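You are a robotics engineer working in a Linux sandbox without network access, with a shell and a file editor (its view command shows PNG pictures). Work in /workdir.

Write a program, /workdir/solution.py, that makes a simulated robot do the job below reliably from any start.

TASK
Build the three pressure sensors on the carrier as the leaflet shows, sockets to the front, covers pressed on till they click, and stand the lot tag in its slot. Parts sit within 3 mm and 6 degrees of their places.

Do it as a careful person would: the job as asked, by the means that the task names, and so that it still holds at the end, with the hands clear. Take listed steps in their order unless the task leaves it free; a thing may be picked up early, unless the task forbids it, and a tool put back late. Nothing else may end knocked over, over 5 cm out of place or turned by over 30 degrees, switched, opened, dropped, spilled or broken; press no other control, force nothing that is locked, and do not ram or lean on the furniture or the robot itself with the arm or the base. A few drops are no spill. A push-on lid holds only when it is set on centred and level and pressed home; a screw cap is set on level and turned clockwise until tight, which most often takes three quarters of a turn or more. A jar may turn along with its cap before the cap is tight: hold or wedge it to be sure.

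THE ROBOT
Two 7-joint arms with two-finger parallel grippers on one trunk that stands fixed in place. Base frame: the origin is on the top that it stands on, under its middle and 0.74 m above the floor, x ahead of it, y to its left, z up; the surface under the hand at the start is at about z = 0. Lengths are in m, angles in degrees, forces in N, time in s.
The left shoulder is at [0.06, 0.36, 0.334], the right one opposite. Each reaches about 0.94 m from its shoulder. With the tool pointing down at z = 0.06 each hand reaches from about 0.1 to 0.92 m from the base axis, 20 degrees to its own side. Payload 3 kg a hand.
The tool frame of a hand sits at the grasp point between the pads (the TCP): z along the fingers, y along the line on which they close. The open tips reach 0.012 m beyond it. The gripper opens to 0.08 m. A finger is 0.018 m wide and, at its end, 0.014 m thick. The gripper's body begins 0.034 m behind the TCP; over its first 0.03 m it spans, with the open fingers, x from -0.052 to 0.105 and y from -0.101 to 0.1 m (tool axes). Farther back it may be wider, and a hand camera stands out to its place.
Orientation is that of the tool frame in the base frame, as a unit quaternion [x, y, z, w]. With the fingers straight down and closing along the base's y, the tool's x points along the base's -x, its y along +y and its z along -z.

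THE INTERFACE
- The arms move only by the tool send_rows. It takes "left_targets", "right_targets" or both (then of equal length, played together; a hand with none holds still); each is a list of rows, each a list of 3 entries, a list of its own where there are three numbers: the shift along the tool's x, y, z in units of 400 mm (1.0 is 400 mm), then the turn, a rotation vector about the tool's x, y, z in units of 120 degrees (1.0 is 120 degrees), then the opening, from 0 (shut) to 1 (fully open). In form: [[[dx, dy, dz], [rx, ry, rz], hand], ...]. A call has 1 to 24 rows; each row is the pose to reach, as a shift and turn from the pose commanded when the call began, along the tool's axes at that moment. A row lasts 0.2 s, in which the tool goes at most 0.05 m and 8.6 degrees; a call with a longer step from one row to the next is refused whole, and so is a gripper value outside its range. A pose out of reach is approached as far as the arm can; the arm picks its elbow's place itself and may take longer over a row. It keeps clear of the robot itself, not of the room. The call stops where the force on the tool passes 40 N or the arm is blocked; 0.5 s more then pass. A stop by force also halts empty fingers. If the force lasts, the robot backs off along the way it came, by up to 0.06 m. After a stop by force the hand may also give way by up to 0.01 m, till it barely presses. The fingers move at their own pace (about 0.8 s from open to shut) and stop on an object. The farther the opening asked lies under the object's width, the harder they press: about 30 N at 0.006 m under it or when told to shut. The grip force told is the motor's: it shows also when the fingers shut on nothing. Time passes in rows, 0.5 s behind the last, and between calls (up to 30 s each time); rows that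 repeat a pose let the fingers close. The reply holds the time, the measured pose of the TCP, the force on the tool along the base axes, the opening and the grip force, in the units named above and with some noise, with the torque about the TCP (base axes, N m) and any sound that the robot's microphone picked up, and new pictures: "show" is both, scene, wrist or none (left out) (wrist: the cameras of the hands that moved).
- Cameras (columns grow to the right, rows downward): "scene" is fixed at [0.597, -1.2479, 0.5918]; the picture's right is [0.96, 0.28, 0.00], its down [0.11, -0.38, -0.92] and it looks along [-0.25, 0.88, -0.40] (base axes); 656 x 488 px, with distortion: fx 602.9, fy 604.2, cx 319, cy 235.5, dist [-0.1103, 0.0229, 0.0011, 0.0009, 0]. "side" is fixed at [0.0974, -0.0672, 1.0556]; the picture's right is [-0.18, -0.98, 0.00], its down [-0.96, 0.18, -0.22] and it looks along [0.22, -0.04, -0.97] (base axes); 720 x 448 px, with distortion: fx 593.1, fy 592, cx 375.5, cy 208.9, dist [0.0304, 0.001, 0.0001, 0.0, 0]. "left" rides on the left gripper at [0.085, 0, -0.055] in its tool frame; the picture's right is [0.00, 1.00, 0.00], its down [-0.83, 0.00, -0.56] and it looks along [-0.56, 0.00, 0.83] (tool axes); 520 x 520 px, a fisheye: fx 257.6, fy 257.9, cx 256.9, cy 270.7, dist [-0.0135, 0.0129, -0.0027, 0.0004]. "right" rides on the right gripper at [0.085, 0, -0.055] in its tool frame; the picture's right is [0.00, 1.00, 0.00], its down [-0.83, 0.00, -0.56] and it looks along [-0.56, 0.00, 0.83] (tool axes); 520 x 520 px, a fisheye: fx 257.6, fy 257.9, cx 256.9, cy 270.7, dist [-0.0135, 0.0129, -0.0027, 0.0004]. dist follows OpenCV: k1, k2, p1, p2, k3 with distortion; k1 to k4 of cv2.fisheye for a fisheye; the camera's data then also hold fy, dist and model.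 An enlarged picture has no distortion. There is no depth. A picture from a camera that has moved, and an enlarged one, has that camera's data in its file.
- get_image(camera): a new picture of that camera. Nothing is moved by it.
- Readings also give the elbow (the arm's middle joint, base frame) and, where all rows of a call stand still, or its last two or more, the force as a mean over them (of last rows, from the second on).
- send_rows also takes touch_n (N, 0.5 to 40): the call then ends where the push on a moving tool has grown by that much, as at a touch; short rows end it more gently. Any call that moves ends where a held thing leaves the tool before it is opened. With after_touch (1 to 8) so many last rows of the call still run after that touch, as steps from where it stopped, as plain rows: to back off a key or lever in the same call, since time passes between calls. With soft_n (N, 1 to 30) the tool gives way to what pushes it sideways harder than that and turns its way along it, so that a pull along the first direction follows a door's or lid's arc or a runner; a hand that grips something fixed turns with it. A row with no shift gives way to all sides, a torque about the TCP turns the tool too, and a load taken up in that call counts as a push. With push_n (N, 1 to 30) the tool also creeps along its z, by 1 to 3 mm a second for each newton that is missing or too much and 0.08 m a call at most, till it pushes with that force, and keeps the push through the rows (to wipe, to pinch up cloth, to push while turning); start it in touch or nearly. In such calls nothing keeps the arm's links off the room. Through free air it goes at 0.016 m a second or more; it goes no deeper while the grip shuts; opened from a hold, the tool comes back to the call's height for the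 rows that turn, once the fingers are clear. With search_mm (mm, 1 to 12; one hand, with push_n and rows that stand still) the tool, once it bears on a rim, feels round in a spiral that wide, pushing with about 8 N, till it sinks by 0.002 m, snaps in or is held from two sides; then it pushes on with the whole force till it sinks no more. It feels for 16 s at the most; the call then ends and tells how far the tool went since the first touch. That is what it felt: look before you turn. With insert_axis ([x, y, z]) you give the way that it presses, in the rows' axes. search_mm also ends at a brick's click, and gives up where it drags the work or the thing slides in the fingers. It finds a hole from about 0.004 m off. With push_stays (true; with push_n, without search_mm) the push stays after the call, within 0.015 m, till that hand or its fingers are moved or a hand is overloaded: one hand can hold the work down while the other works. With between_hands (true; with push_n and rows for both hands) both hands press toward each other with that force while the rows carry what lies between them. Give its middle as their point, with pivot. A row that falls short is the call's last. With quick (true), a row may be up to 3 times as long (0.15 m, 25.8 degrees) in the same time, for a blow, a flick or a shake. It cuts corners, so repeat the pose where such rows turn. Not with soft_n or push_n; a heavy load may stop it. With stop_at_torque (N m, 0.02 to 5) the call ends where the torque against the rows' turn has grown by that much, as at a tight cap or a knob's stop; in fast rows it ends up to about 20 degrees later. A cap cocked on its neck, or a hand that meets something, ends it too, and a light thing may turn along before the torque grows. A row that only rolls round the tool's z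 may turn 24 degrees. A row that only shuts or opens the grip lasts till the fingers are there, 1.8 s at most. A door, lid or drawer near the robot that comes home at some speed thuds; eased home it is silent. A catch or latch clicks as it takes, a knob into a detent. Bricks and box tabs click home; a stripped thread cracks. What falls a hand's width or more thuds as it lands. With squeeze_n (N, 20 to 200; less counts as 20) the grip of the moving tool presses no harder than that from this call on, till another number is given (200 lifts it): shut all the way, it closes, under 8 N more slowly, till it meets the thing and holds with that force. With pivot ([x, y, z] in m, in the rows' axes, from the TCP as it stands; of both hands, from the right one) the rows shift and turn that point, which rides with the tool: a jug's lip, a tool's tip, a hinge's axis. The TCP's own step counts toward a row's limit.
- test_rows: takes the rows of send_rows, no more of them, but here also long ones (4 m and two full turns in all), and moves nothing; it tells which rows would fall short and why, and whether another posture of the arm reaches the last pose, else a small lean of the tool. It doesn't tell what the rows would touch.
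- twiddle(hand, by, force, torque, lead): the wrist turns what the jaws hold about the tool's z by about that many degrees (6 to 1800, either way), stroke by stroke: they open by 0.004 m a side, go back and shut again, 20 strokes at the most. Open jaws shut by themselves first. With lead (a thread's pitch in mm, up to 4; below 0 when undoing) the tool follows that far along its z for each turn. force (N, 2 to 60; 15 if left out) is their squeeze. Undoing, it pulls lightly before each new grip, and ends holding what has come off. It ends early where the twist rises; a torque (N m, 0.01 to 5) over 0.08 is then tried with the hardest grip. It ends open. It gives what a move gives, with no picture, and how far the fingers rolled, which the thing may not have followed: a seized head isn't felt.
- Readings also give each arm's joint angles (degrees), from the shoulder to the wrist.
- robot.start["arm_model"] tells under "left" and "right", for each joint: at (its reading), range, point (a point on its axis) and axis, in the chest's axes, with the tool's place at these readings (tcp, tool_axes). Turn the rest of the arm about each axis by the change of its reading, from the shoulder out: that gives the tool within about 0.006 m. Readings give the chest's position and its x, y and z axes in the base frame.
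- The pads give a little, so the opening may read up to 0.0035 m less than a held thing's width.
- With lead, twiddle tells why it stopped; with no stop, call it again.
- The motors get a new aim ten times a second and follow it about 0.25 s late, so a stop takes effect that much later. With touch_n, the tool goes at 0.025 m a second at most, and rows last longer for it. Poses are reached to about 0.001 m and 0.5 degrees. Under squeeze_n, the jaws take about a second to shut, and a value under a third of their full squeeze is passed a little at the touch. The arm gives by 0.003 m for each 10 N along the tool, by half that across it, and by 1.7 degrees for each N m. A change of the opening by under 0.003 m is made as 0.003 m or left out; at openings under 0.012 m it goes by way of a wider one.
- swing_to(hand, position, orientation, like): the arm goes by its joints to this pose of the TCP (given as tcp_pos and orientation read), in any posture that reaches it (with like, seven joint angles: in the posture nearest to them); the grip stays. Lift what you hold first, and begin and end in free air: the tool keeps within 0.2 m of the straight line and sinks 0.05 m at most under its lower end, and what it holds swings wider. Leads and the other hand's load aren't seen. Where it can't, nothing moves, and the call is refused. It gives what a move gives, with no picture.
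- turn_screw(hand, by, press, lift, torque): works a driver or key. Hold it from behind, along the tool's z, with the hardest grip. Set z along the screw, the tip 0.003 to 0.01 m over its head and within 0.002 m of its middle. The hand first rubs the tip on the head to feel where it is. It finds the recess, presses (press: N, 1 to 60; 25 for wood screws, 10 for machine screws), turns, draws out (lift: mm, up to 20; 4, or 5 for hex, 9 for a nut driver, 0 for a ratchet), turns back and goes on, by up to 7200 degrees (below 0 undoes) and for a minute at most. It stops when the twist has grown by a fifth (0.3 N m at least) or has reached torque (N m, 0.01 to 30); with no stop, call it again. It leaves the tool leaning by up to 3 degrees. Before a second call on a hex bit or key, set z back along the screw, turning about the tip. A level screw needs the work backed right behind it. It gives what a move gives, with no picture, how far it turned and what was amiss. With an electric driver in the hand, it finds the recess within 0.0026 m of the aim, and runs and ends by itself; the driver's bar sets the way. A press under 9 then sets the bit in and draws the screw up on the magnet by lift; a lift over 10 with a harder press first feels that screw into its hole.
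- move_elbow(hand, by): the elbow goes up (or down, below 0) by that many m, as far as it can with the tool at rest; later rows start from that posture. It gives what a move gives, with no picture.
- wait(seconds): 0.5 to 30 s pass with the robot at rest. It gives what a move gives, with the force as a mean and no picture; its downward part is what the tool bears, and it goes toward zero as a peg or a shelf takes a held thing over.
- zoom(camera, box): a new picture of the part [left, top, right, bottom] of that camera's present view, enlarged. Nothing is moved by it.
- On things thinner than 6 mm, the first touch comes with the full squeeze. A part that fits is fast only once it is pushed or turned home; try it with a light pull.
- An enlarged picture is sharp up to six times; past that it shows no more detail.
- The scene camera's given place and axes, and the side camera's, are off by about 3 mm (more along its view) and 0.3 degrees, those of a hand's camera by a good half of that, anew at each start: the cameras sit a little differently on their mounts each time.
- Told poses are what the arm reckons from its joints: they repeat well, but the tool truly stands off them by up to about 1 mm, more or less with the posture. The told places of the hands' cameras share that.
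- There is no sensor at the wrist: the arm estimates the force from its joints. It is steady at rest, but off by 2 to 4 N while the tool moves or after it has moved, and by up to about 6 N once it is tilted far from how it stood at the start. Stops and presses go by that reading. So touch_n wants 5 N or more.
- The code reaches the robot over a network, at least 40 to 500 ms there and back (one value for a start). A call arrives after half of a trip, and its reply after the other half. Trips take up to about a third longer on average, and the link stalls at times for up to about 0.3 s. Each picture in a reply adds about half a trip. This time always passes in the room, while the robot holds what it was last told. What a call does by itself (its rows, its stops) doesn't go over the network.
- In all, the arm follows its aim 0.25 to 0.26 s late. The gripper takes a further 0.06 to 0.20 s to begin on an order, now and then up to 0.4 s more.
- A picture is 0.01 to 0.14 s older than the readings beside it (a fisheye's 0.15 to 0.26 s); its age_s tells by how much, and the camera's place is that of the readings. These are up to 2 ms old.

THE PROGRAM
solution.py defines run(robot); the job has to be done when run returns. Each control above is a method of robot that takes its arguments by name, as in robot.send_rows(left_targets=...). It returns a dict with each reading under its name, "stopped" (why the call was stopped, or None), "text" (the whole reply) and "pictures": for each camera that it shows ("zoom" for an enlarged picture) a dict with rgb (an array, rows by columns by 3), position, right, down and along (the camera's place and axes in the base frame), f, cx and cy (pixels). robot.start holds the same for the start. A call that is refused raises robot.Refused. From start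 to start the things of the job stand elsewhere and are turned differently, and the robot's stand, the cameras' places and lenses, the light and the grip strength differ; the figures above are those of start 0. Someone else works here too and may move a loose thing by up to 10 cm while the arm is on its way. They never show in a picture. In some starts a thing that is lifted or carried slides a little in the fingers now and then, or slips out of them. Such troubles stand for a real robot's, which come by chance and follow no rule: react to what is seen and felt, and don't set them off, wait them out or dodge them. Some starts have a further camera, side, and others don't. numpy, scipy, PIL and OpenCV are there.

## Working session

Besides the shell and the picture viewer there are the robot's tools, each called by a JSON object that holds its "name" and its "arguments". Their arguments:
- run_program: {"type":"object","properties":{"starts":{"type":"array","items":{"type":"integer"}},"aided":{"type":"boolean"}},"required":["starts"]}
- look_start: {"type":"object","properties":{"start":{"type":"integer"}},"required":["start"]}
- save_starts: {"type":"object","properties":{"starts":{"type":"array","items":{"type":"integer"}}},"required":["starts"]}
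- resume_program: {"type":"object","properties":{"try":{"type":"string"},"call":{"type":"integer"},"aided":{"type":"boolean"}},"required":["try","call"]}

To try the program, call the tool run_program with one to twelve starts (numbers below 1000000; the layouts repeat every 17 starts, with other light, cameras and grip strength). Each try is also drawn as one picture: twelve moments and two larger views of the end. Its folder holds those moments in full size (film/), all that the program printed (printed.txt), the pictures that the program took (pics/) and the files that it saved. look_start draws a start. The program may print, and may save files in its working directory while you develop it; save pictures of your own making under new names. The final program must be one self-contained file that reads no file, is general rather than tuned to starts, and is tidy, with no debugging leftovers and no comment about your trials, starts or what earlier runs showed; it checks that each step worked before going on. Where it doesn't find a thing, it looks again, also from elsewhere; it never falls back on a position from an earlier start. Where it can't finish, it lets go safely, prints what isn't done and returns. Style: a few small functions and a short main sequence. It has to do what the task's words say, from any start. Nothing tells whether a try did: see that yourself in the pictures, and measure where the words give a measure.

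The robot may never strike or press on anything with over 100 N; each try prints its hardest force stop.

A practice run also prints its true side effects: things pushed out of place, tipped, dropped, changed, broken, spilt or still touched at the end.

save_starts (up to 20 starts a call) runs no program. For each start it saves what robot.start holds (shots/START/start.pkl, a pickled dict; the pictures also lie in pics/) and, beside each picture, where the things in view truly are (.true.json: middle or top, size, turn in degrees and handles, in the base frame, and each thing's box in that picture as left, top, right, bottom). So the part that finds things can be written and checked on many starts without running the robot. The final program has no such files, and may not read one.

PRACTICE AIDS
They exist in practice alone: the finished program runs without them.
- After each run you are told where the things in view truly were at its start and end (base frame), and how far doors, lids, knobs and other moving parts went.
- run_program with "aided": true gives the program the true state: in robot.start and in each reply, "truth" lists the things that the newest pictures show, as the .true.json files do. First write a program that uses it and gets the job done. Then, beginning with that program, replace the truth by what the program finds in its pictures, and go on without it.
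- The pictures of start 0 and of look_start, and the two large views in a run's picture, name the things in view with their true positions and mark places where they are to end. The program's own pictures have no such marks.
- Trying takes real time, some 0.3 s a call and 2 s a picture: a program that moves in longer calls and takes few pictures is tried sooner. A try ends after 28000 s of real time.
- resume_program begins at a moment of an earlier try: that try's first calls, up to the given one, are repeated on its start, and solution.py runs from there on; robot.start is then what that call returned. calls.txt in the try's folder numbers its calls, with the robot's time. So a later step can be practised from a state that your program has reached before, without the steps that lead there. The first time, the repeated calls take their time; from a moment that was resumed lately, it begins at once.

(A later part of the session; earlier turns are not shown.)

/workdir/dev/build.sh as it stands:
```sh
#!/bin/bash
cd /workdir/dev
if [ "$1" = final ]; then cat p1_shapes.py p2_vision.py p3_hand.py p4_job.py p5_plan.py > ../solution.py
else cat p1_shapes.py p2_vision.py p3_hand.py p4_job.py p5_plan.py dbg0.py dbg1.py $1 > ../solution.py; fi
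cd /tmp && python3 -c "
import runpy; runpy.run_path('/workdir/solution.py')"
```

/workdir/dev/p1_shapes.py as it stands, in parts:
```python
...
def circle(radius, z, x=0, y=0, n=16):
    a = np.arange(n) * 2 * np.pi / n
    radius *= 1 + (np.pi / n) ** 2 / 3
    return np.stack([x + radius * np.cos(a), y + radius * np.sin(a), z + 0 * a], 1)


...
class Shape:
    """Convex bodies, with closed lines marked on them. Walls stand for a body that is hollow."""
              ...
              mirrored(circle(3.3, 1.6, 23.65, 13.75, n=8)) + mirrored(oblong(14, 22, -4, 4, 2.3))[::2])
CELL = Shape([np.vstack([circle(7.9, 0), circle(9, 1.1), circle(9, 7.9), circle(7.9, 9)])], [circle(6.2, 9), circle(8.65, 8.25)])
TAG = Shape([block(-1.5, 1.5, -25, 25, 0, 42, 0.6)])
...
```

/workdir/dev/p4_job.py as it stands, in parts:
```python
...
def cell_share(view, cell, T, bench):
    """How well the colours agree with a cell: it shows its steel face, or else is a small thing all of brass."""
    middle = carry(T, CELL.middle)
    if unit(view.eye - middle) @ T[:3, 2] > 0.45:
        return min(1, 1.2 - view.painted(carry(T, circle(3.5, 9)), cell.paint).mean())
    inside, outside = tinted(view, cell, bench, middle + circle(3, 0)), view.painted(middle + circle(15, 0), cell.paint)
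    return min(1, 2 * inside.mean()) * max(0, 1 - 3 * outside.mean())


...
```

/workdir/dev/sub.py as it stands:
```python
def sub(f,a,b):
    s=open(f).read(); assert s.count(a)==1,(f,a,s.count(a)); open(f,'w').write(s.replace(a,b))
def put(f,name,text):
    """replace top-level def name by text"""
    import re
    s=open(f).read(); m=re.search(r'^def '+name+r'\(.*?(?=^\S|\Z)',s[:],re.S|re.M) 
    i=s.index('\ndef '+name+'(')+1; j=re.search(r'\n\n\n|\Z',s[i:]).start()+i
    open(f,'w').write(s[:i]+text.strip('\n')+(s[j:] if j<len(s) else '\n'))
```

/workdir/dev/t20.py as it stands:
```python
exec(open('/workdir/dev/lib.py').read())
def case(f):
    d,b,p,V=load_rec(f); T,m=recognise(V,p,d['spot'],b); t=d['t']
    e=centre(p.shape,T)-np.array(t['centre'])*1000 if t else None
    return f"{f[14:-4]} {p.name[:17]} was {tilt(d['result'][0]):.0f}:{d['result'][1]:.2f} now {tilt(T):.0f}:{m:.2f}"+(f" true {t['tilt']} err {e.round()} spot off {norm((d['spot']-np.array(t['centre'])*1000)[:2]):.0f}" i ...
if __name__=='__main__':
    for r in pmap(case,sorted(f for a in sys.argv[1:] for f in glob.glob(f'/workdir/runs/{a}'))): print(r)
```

View /workdir/v/a.png

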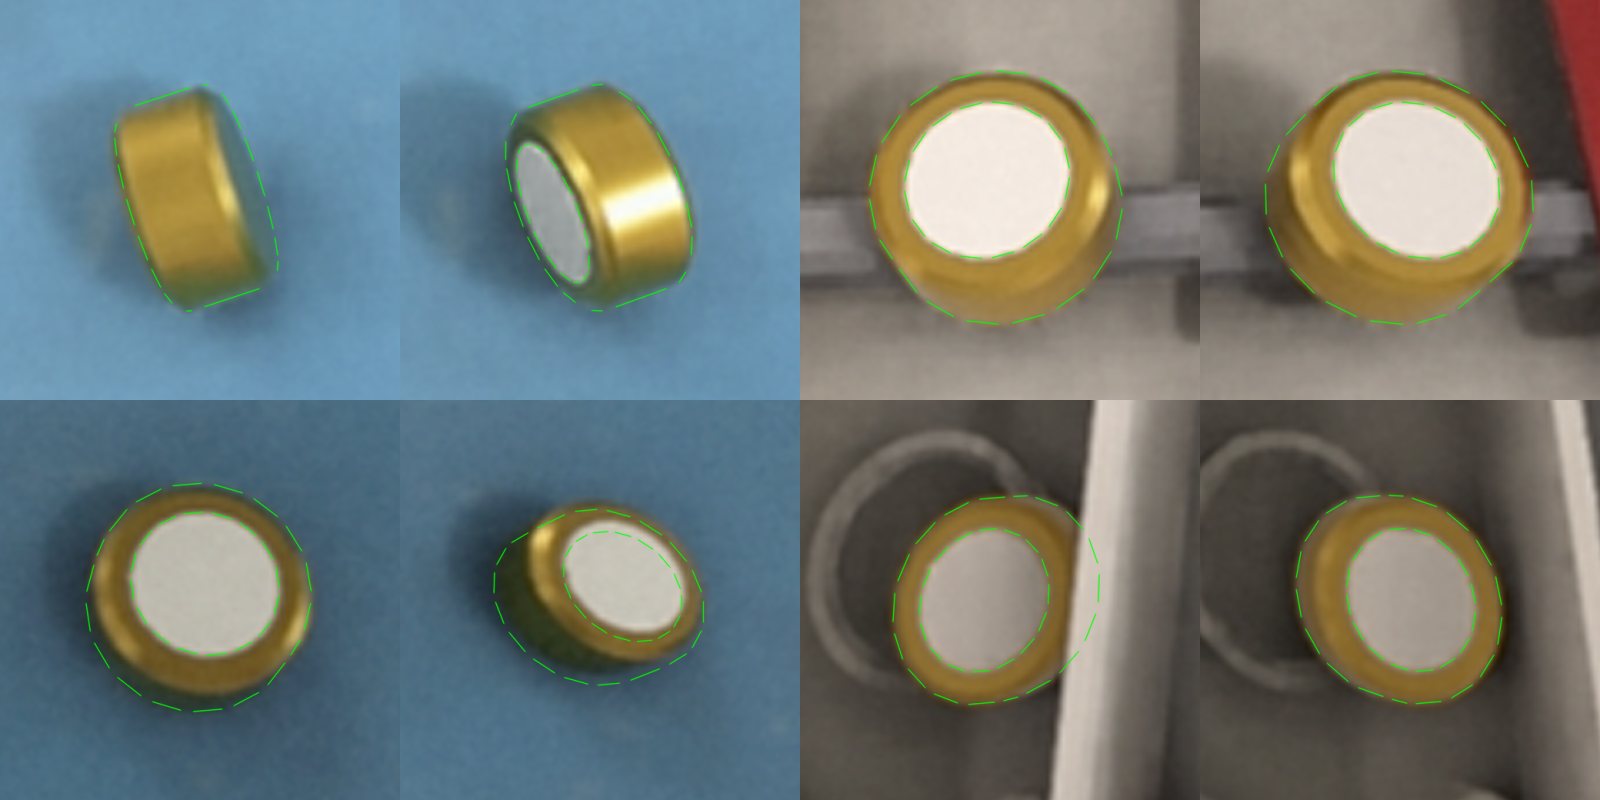

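```bash
cd /workdir/dev; python3 - <<'E'
from sub import *
sub('p1_shapes.py','CELL = Shape([np.vstack([circle(7.9, 0), circle(9, 1.1), circle(9, 7.9), circle(7.9, 9)])], [circle(6.2, 9), circle(8.65, 8.25)])',
'CELL = Shape([np.vstack([circle(8, 0), circle(9, 1), circle(9, 7.5), circle(8, 8.5)])], [circle(6.2, 8.6), circle(8.65, 7.85)])')
sub('p4_job.py','circle(3.5, 9)','circle(3.5, 8.5)')
E
cd ..; time OMP_NUM_THREADS=1 python3 dev/t20.py '028_start4/rec01[56]*.pkl' '028_start4/rec02[137]*.pkl' '028_start4/rec06[3578]*.pkl' '027_start0/rec016*.pkl' '027_start0/rec0295.pkl' '027_start1/rec0[12][89]*.pkl'; dev/build.sh
```

```text
027_start0/rec0166 cell of the black was 90:0.09 now 13:0.56 true 0 err [ 2. -0.  0.] spot off 1
027_start0/rec0295 cell of the black was 10:0.37 now 13:0.55 true 0 err [ 2. -0.  0.] spot off 13
027_start1/rec0198 cell of the white was 0:0.50 now 0:0.67 true 0 err [ 1. -2.  0.] spot off 6
027_start1/rec0284 cell of the blue  was 0:0.56 now 0:0.81 true 0 err [ 0. -2.  0.] spot off 2
028_start4/rec0150 cell of the white was 90:0.23 now 90:0.48 true 90 err [2. 0. 0.] spot off 3
028_start4/rec0158 cell of the white was 90:0.00 now 90:0.04 true 90 err [-2.  7. 14.] spot off 48
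028_start4/rec0166 cell of the white was 80:0.43 now 43:0.03 true 0 err [142.  15.  35.] spot off 151
028_start4/rec0217 cell of the white was 79:0.35 now 47:0.00 true 0 err [145.  11.  19.] spot off 155
028_start4/rec0233 cell of the white was 90:0.30 now 90:0.45 true 90 err [2. 0. 0.] spot off 3
028_start4/rec0273 cell of the white was 79:0.35 now 0:0.03 true 0 err [150.  -8.   9.] spot off 149
028_start4/rec0636 cell of the white was 0:0.55 now 180:0.19 true 0 err [ 4.  2. -1.] spot off 7
028_start4/rec0653 cell of the white was 4:0.32 now 0:0.12 true 0 err [ 0. -2.  1.] spot off 7
028_start4/rec0677 cell of the white was 90:0.26 now 90:0.44 true 90 err [ 1. -1.  0.] spot off 3
028_start4/rec0685 cell of the white was 90:0.39 now 77:0.13 true 0 err [145.  25.   4.] spot off 111
real	0m55.488s
user	1m46.021s
sys	0m0.245s
```

{"name": "run_program", "arguments": {"starts": [2,4,6,13,3], "aided": true}}

```text
start 2: the program ran to its end; ended at 1004 s after 841 calls; force stops 0; side effects: none; picture: runs/029_start2/film.png
truly, at the start (base frame, m): lot tag middle [0.341, -0.326, 0.027], turned -89.0 degrees; white sensor housing middle [0.211, 0.295, 0.014], turned -100.0 degrees; pressure cell middle [0.192, -0.258, 0.01], turned -89.0 degrees; red sensor board middle [0.275, -0.401, 0.02], turned -89.0 degrees; black sensor housing middle [0.212, 0.382, 0.014], turned -115.0 degrees; pressure cell middle [0.193, -0.328, 0.01], turned -89.0 degrees; green sensor board middle [0.273, -0.253, 0.02], turned -89.0 degrees; blue sensor housing middle [0.201, 0.206, 0.014], turned -116.0 degrees; pressure cell middle [0.194, -0.398, 0.01], turned -89.0 degrees; yellow sensor board middle [0.274, -0.327, 0.02], turned -89.0 degrees; white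 sensor cover middle [0.516, 0.383, 0.005], turned -94.0 degrees; black sensor cover middle [0.407, 0.154, 0.005], turned -82.0 degrees; blue sensor cover middle [0.4, 0.257, 0.005], turned -115.0 degrees; leaflet middle [0.588, 0.029, 0.133], turned -88.0 degrees; sensor parts holder middle [0.251, -0.327, 0.008], turned -89.0 degrees
truly, at the end (base frame, m): lot tag middle [0.341, -0.326, 0.027], turned -89.0 degrees; white sensor housing middle [0.278, 0.085, 0.022], turned -90.0 degrees; pressure cell middle [0.285, 0.085, 0.016], turned -120.0 degrees; red sensor board middle [0.275, -0.401, 0.02], turned -89.0 degrees; black sensor housing middle [0.278, -0.005, 0.022], turned -90.0 degrees; pressure cell middle [0.193, -0.328, 0.01], turned -89.0 degrees; green sensor board middle [0.273, -0.253, 0.02], turned -89.0 degrees; blue sensor housing middle [0.278, -0.095, 0.022], turned -90.0 degrees; pressure cell middle [0.194, -0.398, 0.01], turned -89.0 degrees; yellow sensor board middle [0.274, -0.327, 0.02], turned -89.0 degrees; white sensor cover middle [0.516, 0.383, 0.005], turned -94.0 degrees; black sensor cover middle [0.407, 0.154, 0.005], turned -82.0 degrees; blue sensor cover middle [0.4, 0.257, 0.005], turned -115.0 degrees; sensor parts holder middle [0.251, -0.327, 0.008], turned -89.0 degrees
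cell of the black housing: there was no room to grip it
cell of the black housing: there was no room to grip it
cell of the black housing: there was no room to grip it
cell of the black housing: there was no room to grip it
cell of the black housing: there was no room to grip it
cell of the black housing: there was no room to grip it
cell of the black housing: there was no room to grip it
cell of the black housing: there was no room to grip it
cell of the black housing: there was no room to grip it
cell of the black housing: there was no room to grip it
the cell of the black housing could not be put in
Not done: cell of the black housing, cell of the blue housing, red board, green board, yellow board, white cover, black cover, blue cover, lot tag

start 4: the program ran to its end; ended at 1037 s after 872 calls; force stops 0; side effects: none; picture: runs/029_start4/film.png
truly, at the start (base frame, m): lot tag middle [0.344, -0.337, 0.027], turned -86.0 degrees; white sensor housing middle [0.173, 0.226, 0.014], turned -94.0 degrees; pressure cell middle [0.192, -0.277, 0.01], turned -86.0 degrees; red sensor board middle [0.282, -0.415, 0.02], turned -86.0 degrees; black sensor housing middle [0.256, 0.395, 0.014], turned -124.0 degrees; pressure cell middle [0.197, -0.347, 0.01], turned -86.0 degrees; green sensor board middle [0.272, -0.267, 0.02], turned -86.0 degrees; blue sensor housing middle [0.139, 0.119, 0.014], turned -60.0 degrees; pressure cell middle [0.201, -0.416, 0.01], turned -86.0 degrees; yellow sensor board middle [0.277, -0.341, 0.02], turned -86.0 degrees; white sensor cover middle [0.509, 0.303, 0.005], turned -70.0 degrees; black sensor cover middle [0.419, 0.163, 0.005], turned -61.0 degrees; blue sensor cover middle [0.402, 0.327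, 0.005], turned -58.0 degrees; leaflet middle [0.629, -0.037, 0.133], turned -93.0 degrees; sensor parts holder middle [0.254, -0.343, 0.008], turned -86.0 degrees
truly, at the end (base frame, m): lot tag middle [0.344, -0.337, 0.027], turned -86.0 degrees; white sensor housing middle [0.278, 0.085, 0.022], turned -90.0 degrees; pressure cell middle [0.286, 0.086, 0.016], turned -120.0 degrees; red sensor board middle [0.282, -0.415, 0.02], turned -86.0 degrees; black sensor housing middle [0.278, -0.005, 0.022], turned -90.0 degrees; pressure cell middle [0.197, -0.347, 0.01], turned -86.0 degrees; green sensor board middle [0.272, -0.267, 0.02], turned -86.0 degrees; blue sensor housing middle [0.278, -0.095, 0.022], turned -90.0 degrees; pressure cell middle [0.201, -0.416, 0.01], turned -86.0 degrees; yellow sensor board middle [0.277, -0.341, 0.02], turned -86.0 degrees; white sensor cover middle [0.509, 0.303, 0.005], turned -70.0 degrees; black sensor cover middle [0.419, 0.163, 0.005], turned -61.0 degrees; blue sensor cover middle [0.402, 0.327, 0.005], turned -58.0 degrees; sensor parts holder middle [0.254, -0.343, 0.008], turned -86.0 degrees
cell of the black housing: there was no room to grip it
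cell of the black housing: there was no room to grip it
cell of the black housing: there was no room to grip it
cell of the black housing: there was no room to grip it
cell of the black housing: there was no room to grip it
cell of the black housing: there was no room to grip it
cell of the black housing: there was no room to grip it
cell of the black housing: there was no room to grip it
cell of the black housing: there was no room to grip it
cell of the black housing: there was no room to grip it
the cell of the black housing could not be put in
Not done: cell of the black housing, cell of the blue housing, red board, green board, yellow board, white cover, black cover, blue cover, lot tag

start 6: the program ran to its end; ended at 716 s after 497 calls; force stops 0; side effects: none; picture: runs/029_start6/film.png
truly, at the start (base frame, m): lot tag middle [0.347, -0.393, 0.027], turned -104.0 degrees; white sensor housing middle [0.25, 0.311, 0.014], turned -77.0 degrees; pressure cell middle [0.219, -0.29, 0.01], turned -104.0 degrees; red sensor board middle [0.264, -0.449, 0.02], turned -104.0 degrees; black sensor housing middle [0.206, 0.42, 0.014], turned -88.0 degrees; pressure cell middle [0.203, -0.358, 0.01], turned -104.0 degrees; green sensor board middle [0.299, -0.305, 0.02], turned -104.0 degrees; blue sensor housing middle [0.243, 0.207, 0.014], turned -101.0 degrees; pressure cell middle [0.186, -0.426, 0.01], turned -104.0 degrees; yellow sensor board middle [0.282, -0.377, 0.02], turned -104.0 degrees; white sensor cover middle [0.369, 0.439, 0.005], turned -105.0 degrees; black sensor cover middle [0.411, 0.168, 0.005], turned -116.0 degrees; blue sensor cover middle [0.479, 0.306, 0.005], turned -80.0 degrees; leaflet middle [0.574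, -0.119, 0.133], turned -93.0 degrees; sensor parts holder middle [0.259, -0.371, 0.008], turned -104.0 degrees
truly, at the end (base frame, m): lot tag middle [0.285, -0.154, 0.029], turned 0.0 degrees; white sensor housing middle [0.278, 0.086, 0.022], turned -90.0 degrees; pressure cell middle [0.285, 0.086, 0.016], turned -180.0 degrees; red sensor board middle [0.286, 0.086, 0.028], turned -90.0 degrees; black sensor housing middle [0.278, -0.005, 0.022], turned -90.0 degrees; pressure cell middle [0.286, -0.004, 0.016], turned -120.0 degrees; green sensor board middle [0.285, -0.005, 0.028], turned -90.0 degrees; blue sensor housing middle [0.278, -0.095, 0.022], turned -90.0 degrees; pressure cell middle [0.286, -0.094, 0.016], turned -56.0 degrees; yellow sensor board middle [0.286, -0.094, 0.028], turned -90.0 degrees; white sensor cover middle [0.285, 0.086, 0.034], turned -90.0 degrees; black sensor cover middle [0.285, -0.005, 0.034], turned -90.0 degrees; blue sensor cover middle [0.285, -0.095, 0.034], turned -90.0 degrees; sensor parts holder middle [0.259, -0.371, 0.008], turned -103.0 degrees
white housing: it is not between the fingers
yellow board: it is not where it was seen

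start 13: the program ran to its end; ended at 950 s after 560 calls; force stops 0; side effects: none; picture: runs/029_start13/film.png
truly, at the start (base frame, m): lot tag middle [0.356, -0.266, 0.027], turned -63.0 degrees; white sensor housing middle [0.208, 0.364, 0.014], turned -102.0 degrees; pressure cell middle [0.192, -0.27, 0.01], turned -63.0 degrees; red sensor board middle [0.329, -0.362, 0.02], turned -63.0 degrees; black sensor housing middle [0.293, 0.457, 0.014], turned -105.0 degrees; pressure cell middle [0.223, -0.332, 0.01], turned -63.0 degrees; green sensor board middle [0.263, -0.23, 0.02], turned -63.0 degrees; blue sensor housing middle [0.238, 0.278, 0.014], turned -97.0 degrees; pressure cell middle [0.254, -0.395, 0.01], turned -63.0 degrees; yellow sensor board middle [0.296, -0.296, 0.02], turned -63.0 degrees; white sensor cover middle [0.449, 0.472, 0.005], turned -71.0 degrees; black sensor cover middle [0.502, 0.204, 0.005], turned -91.0 degrees; blue sensor cover middle [0.488, 0.309, 0.005], turned -65.0 degrees; leaflet middle [0.587, -0.051, 0.133], turned -89.0 degrees; sensor parts holder middle [0.275, -0.306, 0.008], turned -63.0 degrees
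truly, at the end (base frame, m): lot tag middle [0.285, -0.104, 0.029], turned 0.0 degrees; white sensor housing middle [0.278, 0.135, 0.022], turned -90.0 degrees; pressure cell middle [0.285, 0.135, 0.016], turned -106.0 degrees; red sensor board middle [0.285, 0.134, 0.028], turned -89.0 degrees; black sensor housing middle [0.278, 0.045, 0.022], turned -90.0 degrees; pressure cell middle [0.286, 0.045, 0.016], turned -65.0 degrees; green sensor board middle [0.286, 0.045, 0.028], turned -90.0 degrees; blue sensor housing middle [0.278, -0.045, 0.022], turned -90.0 degrees; pressure cell middle [0.285, -0.045, 0.016], turned -61.0 degrees; yellow sensor board middle [0.285, -0.045, 0.028], turned -90.0 degrees; white sensor cover middle [0.285, 0.135, 0.034], turned -90.0 degrees; black sensor cover middle [0.285, 0.045, 0.034], turned -90.0 degrees; blue sensor cover middle [0.285, -0.045, 0.034], turned -90.0 degrees; sensor parts holder middle [0.275, -0.307, 0.008], turned -64.0 degrees
cell of the black housing: it is not where it was seen

start 3: the program ran to its end; ended at 823 s after 495 calls; force stops 0; side effects: none; picture: runs/029_start3/film.png
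truly, at the start (base frame, m): lot tag middle [0.386, -0.313, 0.027], turned -72.0 degrees; white sensor housing middle [0.173, 0.252, 0.014], turned -90.0 degrees; pressure cell middle [0.223, -0.293, 0.01], turned -72.0 degrees; red sensor board middle [0.345, -0.404, 0.02], turned -72.0 degrees; black sensor housing middle [0.26, 0.402, 0.014], turned -115.0 degrees; pressure cell middle [0.245, -0.36, 0.01], turned -72.0 degrees; green sensor board middle [0.299, -0.264, 0.02], turned -72.0 degrees; blue sensor housing middle [0.297, 0.223, 0.014], turned -81.0 degrees; pressure cell middle [0.267, -0.426, 0.01], turned -72.0 degrees; yellow sensor board middle [0.322, -0.334, 0.02], turned -72.0 degrees; white sensor cover middle [0.468, 0.39, 0.005], turned -93.0 degrees; black sensor cover middle [0.403, 0.184, 0.005], turned -90.0 degrees; blue sensor cover middle [0.483, 0.287, 0.005], turned -98.0 degrees; leaflet middle [0.558, 0.002, 0.133], turned -90.0 degrees; sensor parts holder middle [0.3, -0.341, 0.008], turned -72.0 degrees
truly, at the end (base frame, m): lot tag middle [0.285, -0.154, 0.029], turned 0.0 degrees; white sensor housing middle [0.278, 0.085, 0.022], turned -90.0 degrees; pressure cell middle [0.285, 0.085, 0.016], turned -91.0 degrees; red sensor board middle [0.284, 0.086, 0.028], turned -90.0 degrees; black sensor housing middle [0.278, -0.005, 0.022], turned -90.0 degrees; pressure cell middle [0.285, -0.005, 0.016], turned -74.0 degrees; green sensor board middle [0.285, -0.005, 0.028], turned -91.0 degrees; blue sensor housing middle [0.278, -0.094, 0.022], turned -90.0 degrees; pressure cell middle [0.285, -0.095, 0.016], turned -63.0 degrees; yellow sensor board middle [0.285, -0.095, 0.028], turned -90.0 degrees; white sensor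 cover middle [0.285, 0.085, 0.034], turned -90.0 degrees; black sensor cover middle [0.285, -0.005, 0.034], turned -90.0 degrees; blue sensor cover middle [0.285, -0.094, 0.034], turned -90.0 degrees; sensor parts holder middle [0.3, -0.341, 0.008], turned -72.0 degrees
white cover: the white housing is not where it was
```

```bash
cd /workdir; ls; ls dev; wc -l dev/p*.py; cat dev/build.sh
```

```text
dev
dev_bak_2254
pics
runs
shots
solution.py
start0
v
base.py
build.sh
bundle.py
core0.py
dbg0.py
dbg1.py
drop.py
ds.py
e1.py
e10.py
e11.py
e12.py
e13.py
e2.py
e3.py
e4.py
e5.py
e6.py
e7.py
e8.py
e9.py
exp.sh
lib.py
m2.py
m3.py
m4.py
meas.py
mont.py
off.py
old
p1_shapes.py
p2_vision.py
p3_hand.py
p4_job.py
p5_plan.py
rep.py
resume.py
sub.py
t1.py
t10.py
t11.py
t12.py
t13.py
t14.py
t15.py
t16.py
t17.py
t18.py
t19.py
t2.py
t20.py
t21.py
t22.py
t23.py
t24.py
t3.py
t4.py
t5.py
t6.py
t7.py
t8.py
t9.py
truth.py
  200 dev/p1_shapes.py
  165 dev/p2_vision.py
  139 dev/p3_hand.py
  356 dev/p4_job.py
  377 dev/p5_plan.py
 1237 total
#!/bin/bash
cd /workdir/dev
if [ "$1" = final ]; then cat p1_shapes.py p2_vision.py p3_hand.py p4_job.py p5_plan.py > ../solution.py
else cat p1_shapes.py p2_vision.py p3_hand.py p4_job.py p5_plan.py dbg0.py dbg1.py $1 > ../solution.py; fi
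cd /tmp && python3 -c "
import runpy; runpy.run_path('/workdir/solution.py')"
```

```bash
cd /workdir; cat dev/p1_shapes.py
```

```text
"""Builds the three pressure sensors on the carrier and stands the lot tag in its slot.

Lengths are in mm, angles in degrees, poses are 4 x 4 matrices. A thing's frame lies in the middle
of its foot, with x to the back, y to the left and z up. Things are found by laying their outlines
over the pictures of the hand cameras.
"""
from contextlib import suppress
from dataclasses import dataclass
from functools import cached_property
from itertools import product

import cv2
import numpy as np
from numpy.lib.stride_tricks import sliding_window_view
from numpy.linalg import inv, norm
from scipy.spatial import ConvexHull
from scipy.spatial.transform import Rotation

# ---------------------------------------------------------------- geometry

UP = np.array([0, 0, 1.0])


def pose(x=0, y=0, z=0, yaw=0, pitch=0, roll=0):
    T = np.eye(4)
    T[:3, :3] = Rotation.from_euler("ZYX", [yaw, pitch, roll], degrees=True).as_matrix()
    T[:3, 3] = x, y, z
    return T


def turned(vector):
    T = np.eye(4)
    T[:3, :3] = Rotation.from_rotvec(vector, degrees=True).as_matrix()
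    return T


def about(point, vector):
    return pose(*point) @ turned(vector) @ pose(*-point)


def unit(vector):
    return vector / norm(vector)


def rotation(a, b):
    """The rotation vector that takes the direction a to b."""
    axis = np.cross(a, b)
    return axis / (norm(axis) + 1e-9) * np.degrees(np.arctan2(norm(axis), a @ b))


def tilt(T):
    return np.degrees(np.arccos(T[2, 2].clip(-1, 1)))


def carry(T, points):
    return points @ T[:3, :3].T + T[:3, 3]


def turn_between(A, B):
    """The rotation vector from A to B, in A's axes."""
    return Rotation.from_matrix(A[:3, :3].T @ B[:3, :3]).as_rotvec(degrees=True)


def is_near(A, B, distance, angle):
    return norm(A[:3, 3] - B[:3, 3]) < distance and norm(turn_between(A, B)) < angle


def grid(reach, step):
    ticks = np.arange(-reach, reach + step / 2, step)
    return np.array([(x, y, 0) for x, y in product(ticks, ticks)])


def oblong(x0, x1, y0, y1, z):
    return np.array([(x0, y0, z), (x1, y0, z), (x1, y1, z), (x0, y1, z)], float)


def circle(radius, z, x=0, y=0, n=16):
    a = np.arange(n) * 2 * np.pi / n
    radius *= 1 + (np.pi / n) ** 2 / 3
    return np.stack([x + radius * np.cos(a), y + radius * np.sin(a), z + 0 * a], 1)


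def block(x0, x1, y0, y1, z0, z1, chamfer=0.0):
    return np.vstack([oblong(x0 + i, x1 - i, y0 + j, y1 - j, z)
                      for i, j, k in chamfer * (1 - np.eye(3)) for z in (z0 + k, z1 - k)])


def stack(x0, x1, y0, y1, *levels):
    """The corners of an oblong body, given as (inset, height) of its levels."""
    return np.vstack([oblong(x0 + i, x1 - i, y0 + i, y1 - i, z) for i, z in levels])


def pieces(a, b, length):
    ends = np.linspace(a, b, 2 + int(norm(b - a) / length))
    return list(zip(ends, ends[1:]))


def creases(body, piece):
    """The pieces of a convex body's edges, each with the planes of the two faces that meet there."""
    hull = ConvexHull(body)
    for (i, k), j in np.ndenumerate(hull.neighbors):
        a, b = body[np.delete(hull.simplices[i], k)]
        if i < j and norm(b - a) > 1.7 and not np.allclose(*hull.equations[[i, j]], atol=1e-3):
            yield from ((ends, hull.equations[[i, j]]) for ends in pieces(a, b, piece))


class Shape:
    """Convex bodies, with closed lines marked on them. Walls stand for a body that is hollow."""

    def __init__(self, bodies, marks=(), walls=None, piece=9.3):
        lines = [line for body in bodies for line in creases(body, piece)]
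        lines += [(ends, [(0, 0, 0, 1), (0, 0, 0, -1)])
                  for mark in marks for a, b in zip(mark, np.roll(mark, 1, 0)) for ends in pieces(a, b, piece)]
        self.edges, self.faces = map(np.array, zip(*lines))
        self.solids = [np.unique(ConvexHull(b).equations.round(5), axis=0) for b in walls or bodies]
        self.corners = np.vstack(bodies)
        self.points = np.vstack([self.edges.reshape(-1, 3), *(walls or []), *(b.mean(0) for b in walls or bodies)])
        self.boxes = [((b.min(0) + b.max(0)) / 2, np.ptp(b, axis=0)) for b in bodies + (walls or [])]
        self.middle, self.size = self.boxes[0]
        self.skin = self.middle + 0.85 * (np.mean([ends for ends, _ in creases(bodies[0], piece)], 1) - self.middle)

    def hides(self, T, points, eye):
        points, eye = carry(inv(T), points), carry(inv(T), eye)
        hidden = np.zeros(len(points), bool)
        for planes in self.solids:
            a, b = (p @ planes[:, :3].T + planes[:, 3] + 0.15 for p in (points, eye))
            crossing = a / (a - b + 1e-9)
            enter = np.where(a > 0, np.where(b > 0, 2, crossing), 0).max(1)
            hidden |= enter < np.where((a <= 0) & (b > 0), crossing, 1).min(1)
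        return hidden

    def outline(self, T, eye, others=()):
        """The pieces of its silhouette and of its marks that neither it nor the others hide."""
        facing = self.faces @ np.append(carry(inv(T), eye), 1) > 0
        edges = carry(T, self.edges[facing[:, 0] != facing[:, 1]])
        for shape, place in [(self, T), *others]:
            near_ends = 0.6 * edges + 0.4 * edges.mean(1, keepdims=True)
            edges = edges[~shape.hides(place, near_ends.reshape(-1, 3), eye).reshape(-1, 2).any(1)]
        return edges

    def lowest(self, T):
        return carry(T, self.corners)[:, 2].min()

    def gaps(self, points):
        """How near each point, given in its frame, comes to it; below 0 inside."""
        return np.min([(points @ planes[:, :3].T + planes[:, 3]).max(1) for planes in self.solids], 0)

    def pinches(self, turns):
        """Where it can be pinched: the middle, the axis, the width, and the points at which both sides are solid."""
        for (middle, size), axis, turn in product(self.boxes, np.eye(3), turns):
            ticks = [np.linspace(-s / 2, s / 2, 3 + int(s)) if s else [0] for s in size * (1 - axis)]
            points = carry(pose(*middle, turn), np.array(list(product(*ticks))))
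            width, axis = size @ axis, carry(pose(yaw=turn), axis)
            points = points[np.maximum(*(self.gaps(points + side * width * axis) for side in (0.5, -0.5))) < 0.3]
            if len(points) and width < 76:
                yield middle, axis, width, points


def meet(a, A, b, B, margin):
    """Whether two shapes come nearer than the margin."""
    p, q = carry(A, a.corners), carry(B, b.corners)
    return (np.maximum(p.min(0) - q.max(0), q.min(0) - p.max(0)).max() < margin
            and min(a.gaps(carry(inv(A) @ B, b.points)).min(), b.gaps(carry(inv(B) @ A, a.points)).min()) < margin)


def mirrored(body):
    return [body * (i, j, 1) for i, j in product((1, -1), (1, -1))]


def fence(x, y, thickness, z0, z1):
    """Four walls round a hollow."""
    return mirrored(block(-x, x, y - thickness, y, z0, z1))[:2] + mirrored(block(x - thickness, x, -y, y, z0, z1))[::2]


PLATE, NESTS, SLOT = 8, (90, 0, -90), -149
BRACKET = [np.vstack([block(23.5, 39.5, 24.5, 29.5, PLATE, 12.8), oblong(23.5, 39.5, 26, 29.5, 15)]),
           np.vstack([block(34.5, 39.5, 13.5, 24.5, PLATE, 12.8), oblong(36, 39.5, 13.5, 24.5, 15)])]
CARRIER = Shape([stack(-67, 60, -170, 144, (0, 0), (0, PLATE - 1), (1, PLATE))]
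                + [wall + (0, SLOT, 0) for wall in fence(29, 6, 2.8, PLATE, 18)]
                + [b + (0, y, 0) for leg in BRACKET for b in mirrored(leg) for y in NESTS], piece=17)
HOLDER = Shape([block(-110, 110, -115, 115, 0, 6), block(2, 8, -104, 104, 6, 13), block(38, 44, -104, 104, 6, 13)]
               + [wall + (90, 0, 0) for wall in fence(6, 29, 2.8, 6, 16)], [oblong(-110, -96, -35, 35, 6)], piece=17)
SOCKET = block(-48, -32, -10, 10, 8, 19.6, 1.5)
POST = np.vstack([circle(radius, z, 23.65, 13.75, n=6) for radius, z in ((3.7, 3), (3.7, 13), (0.7, 17))])
HOUSING = Shape([stack(-34, 34, -24, 24, (1, 0), (0, 1), (0, 27), (1, 28)), SOCKET],
                [oblong(-31, 31, -21, 21, 28), circle(11.8, 7)],
                [SOCKET, block(-33, 33, -23, 23, 0, 3), block(-34, -31, -23, 23, 1, 27)]
                + fence(33, 23, 2, 0, 28) + mirrored(POST))
COVER = Shape([stack(-37.3, 37.3, -27.3, 27.3, (0, 0), (0, 9), (1, 10))],
              [oblong(-18, 2, -18, 18, 10), circle(4, 10, x=22, n=8), oblong(-34.6, 34.6, -24.6, 24.6, 0)],
              [stack(-37.3, 37.3, -27.3, 27.3, (0, 5.6), (0, 9), (1, 10))] + fence(37.3, 27.3, 2.7, 0, 9))
BOARD = Shape([block(-29.25, 29.25, -19.25, 19.25, 0, 1.6), block(-7, 7, -7, 7, 0.6, 13.7, 1)],
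              mirrored(circle(3.3, 1.6, 23.65, 13.75, n=8)) + mirrored(oblong(14, 22, -4, 4, 2.3))[::2])
CELL = Shape([np.vstack([circle(8, 0), circle(9, 1), circle(9, 7.5), circle(8, 8.5)])], [circle(6.2, 8.6), circle(8.65, 7.85)])
TAG = Shape([block(-1.5, 1.5, -25, 25, 0, 42, 0.6)])
LEAFLET = Shape([np.vstack([block(0, 193, -210, 210, 0, 3), oblong(132, 138, -210, 210, 265)])], piece=20)
FINGER = Shape([block(-9, 9, 0, 14, -9, 12), np.vstack([oblong(-9, 9, 5, 14, -9), block(-10.5, 10.5, 12, 26, -37, -26)])])
PALM = Shape([np.vstack([oblong(-22, 22, -100, 100, -35), block(-32, 32, -102, 102, -100, -55)]),
              block(-50, 50, -50, 50, -300, -100)], piece=15)
CAMERAS = Shape([block(65, 105, -20, 20, -78, -40), block(-52.5, -30, -21, 21, -82, -45.5)], piece=6)
```

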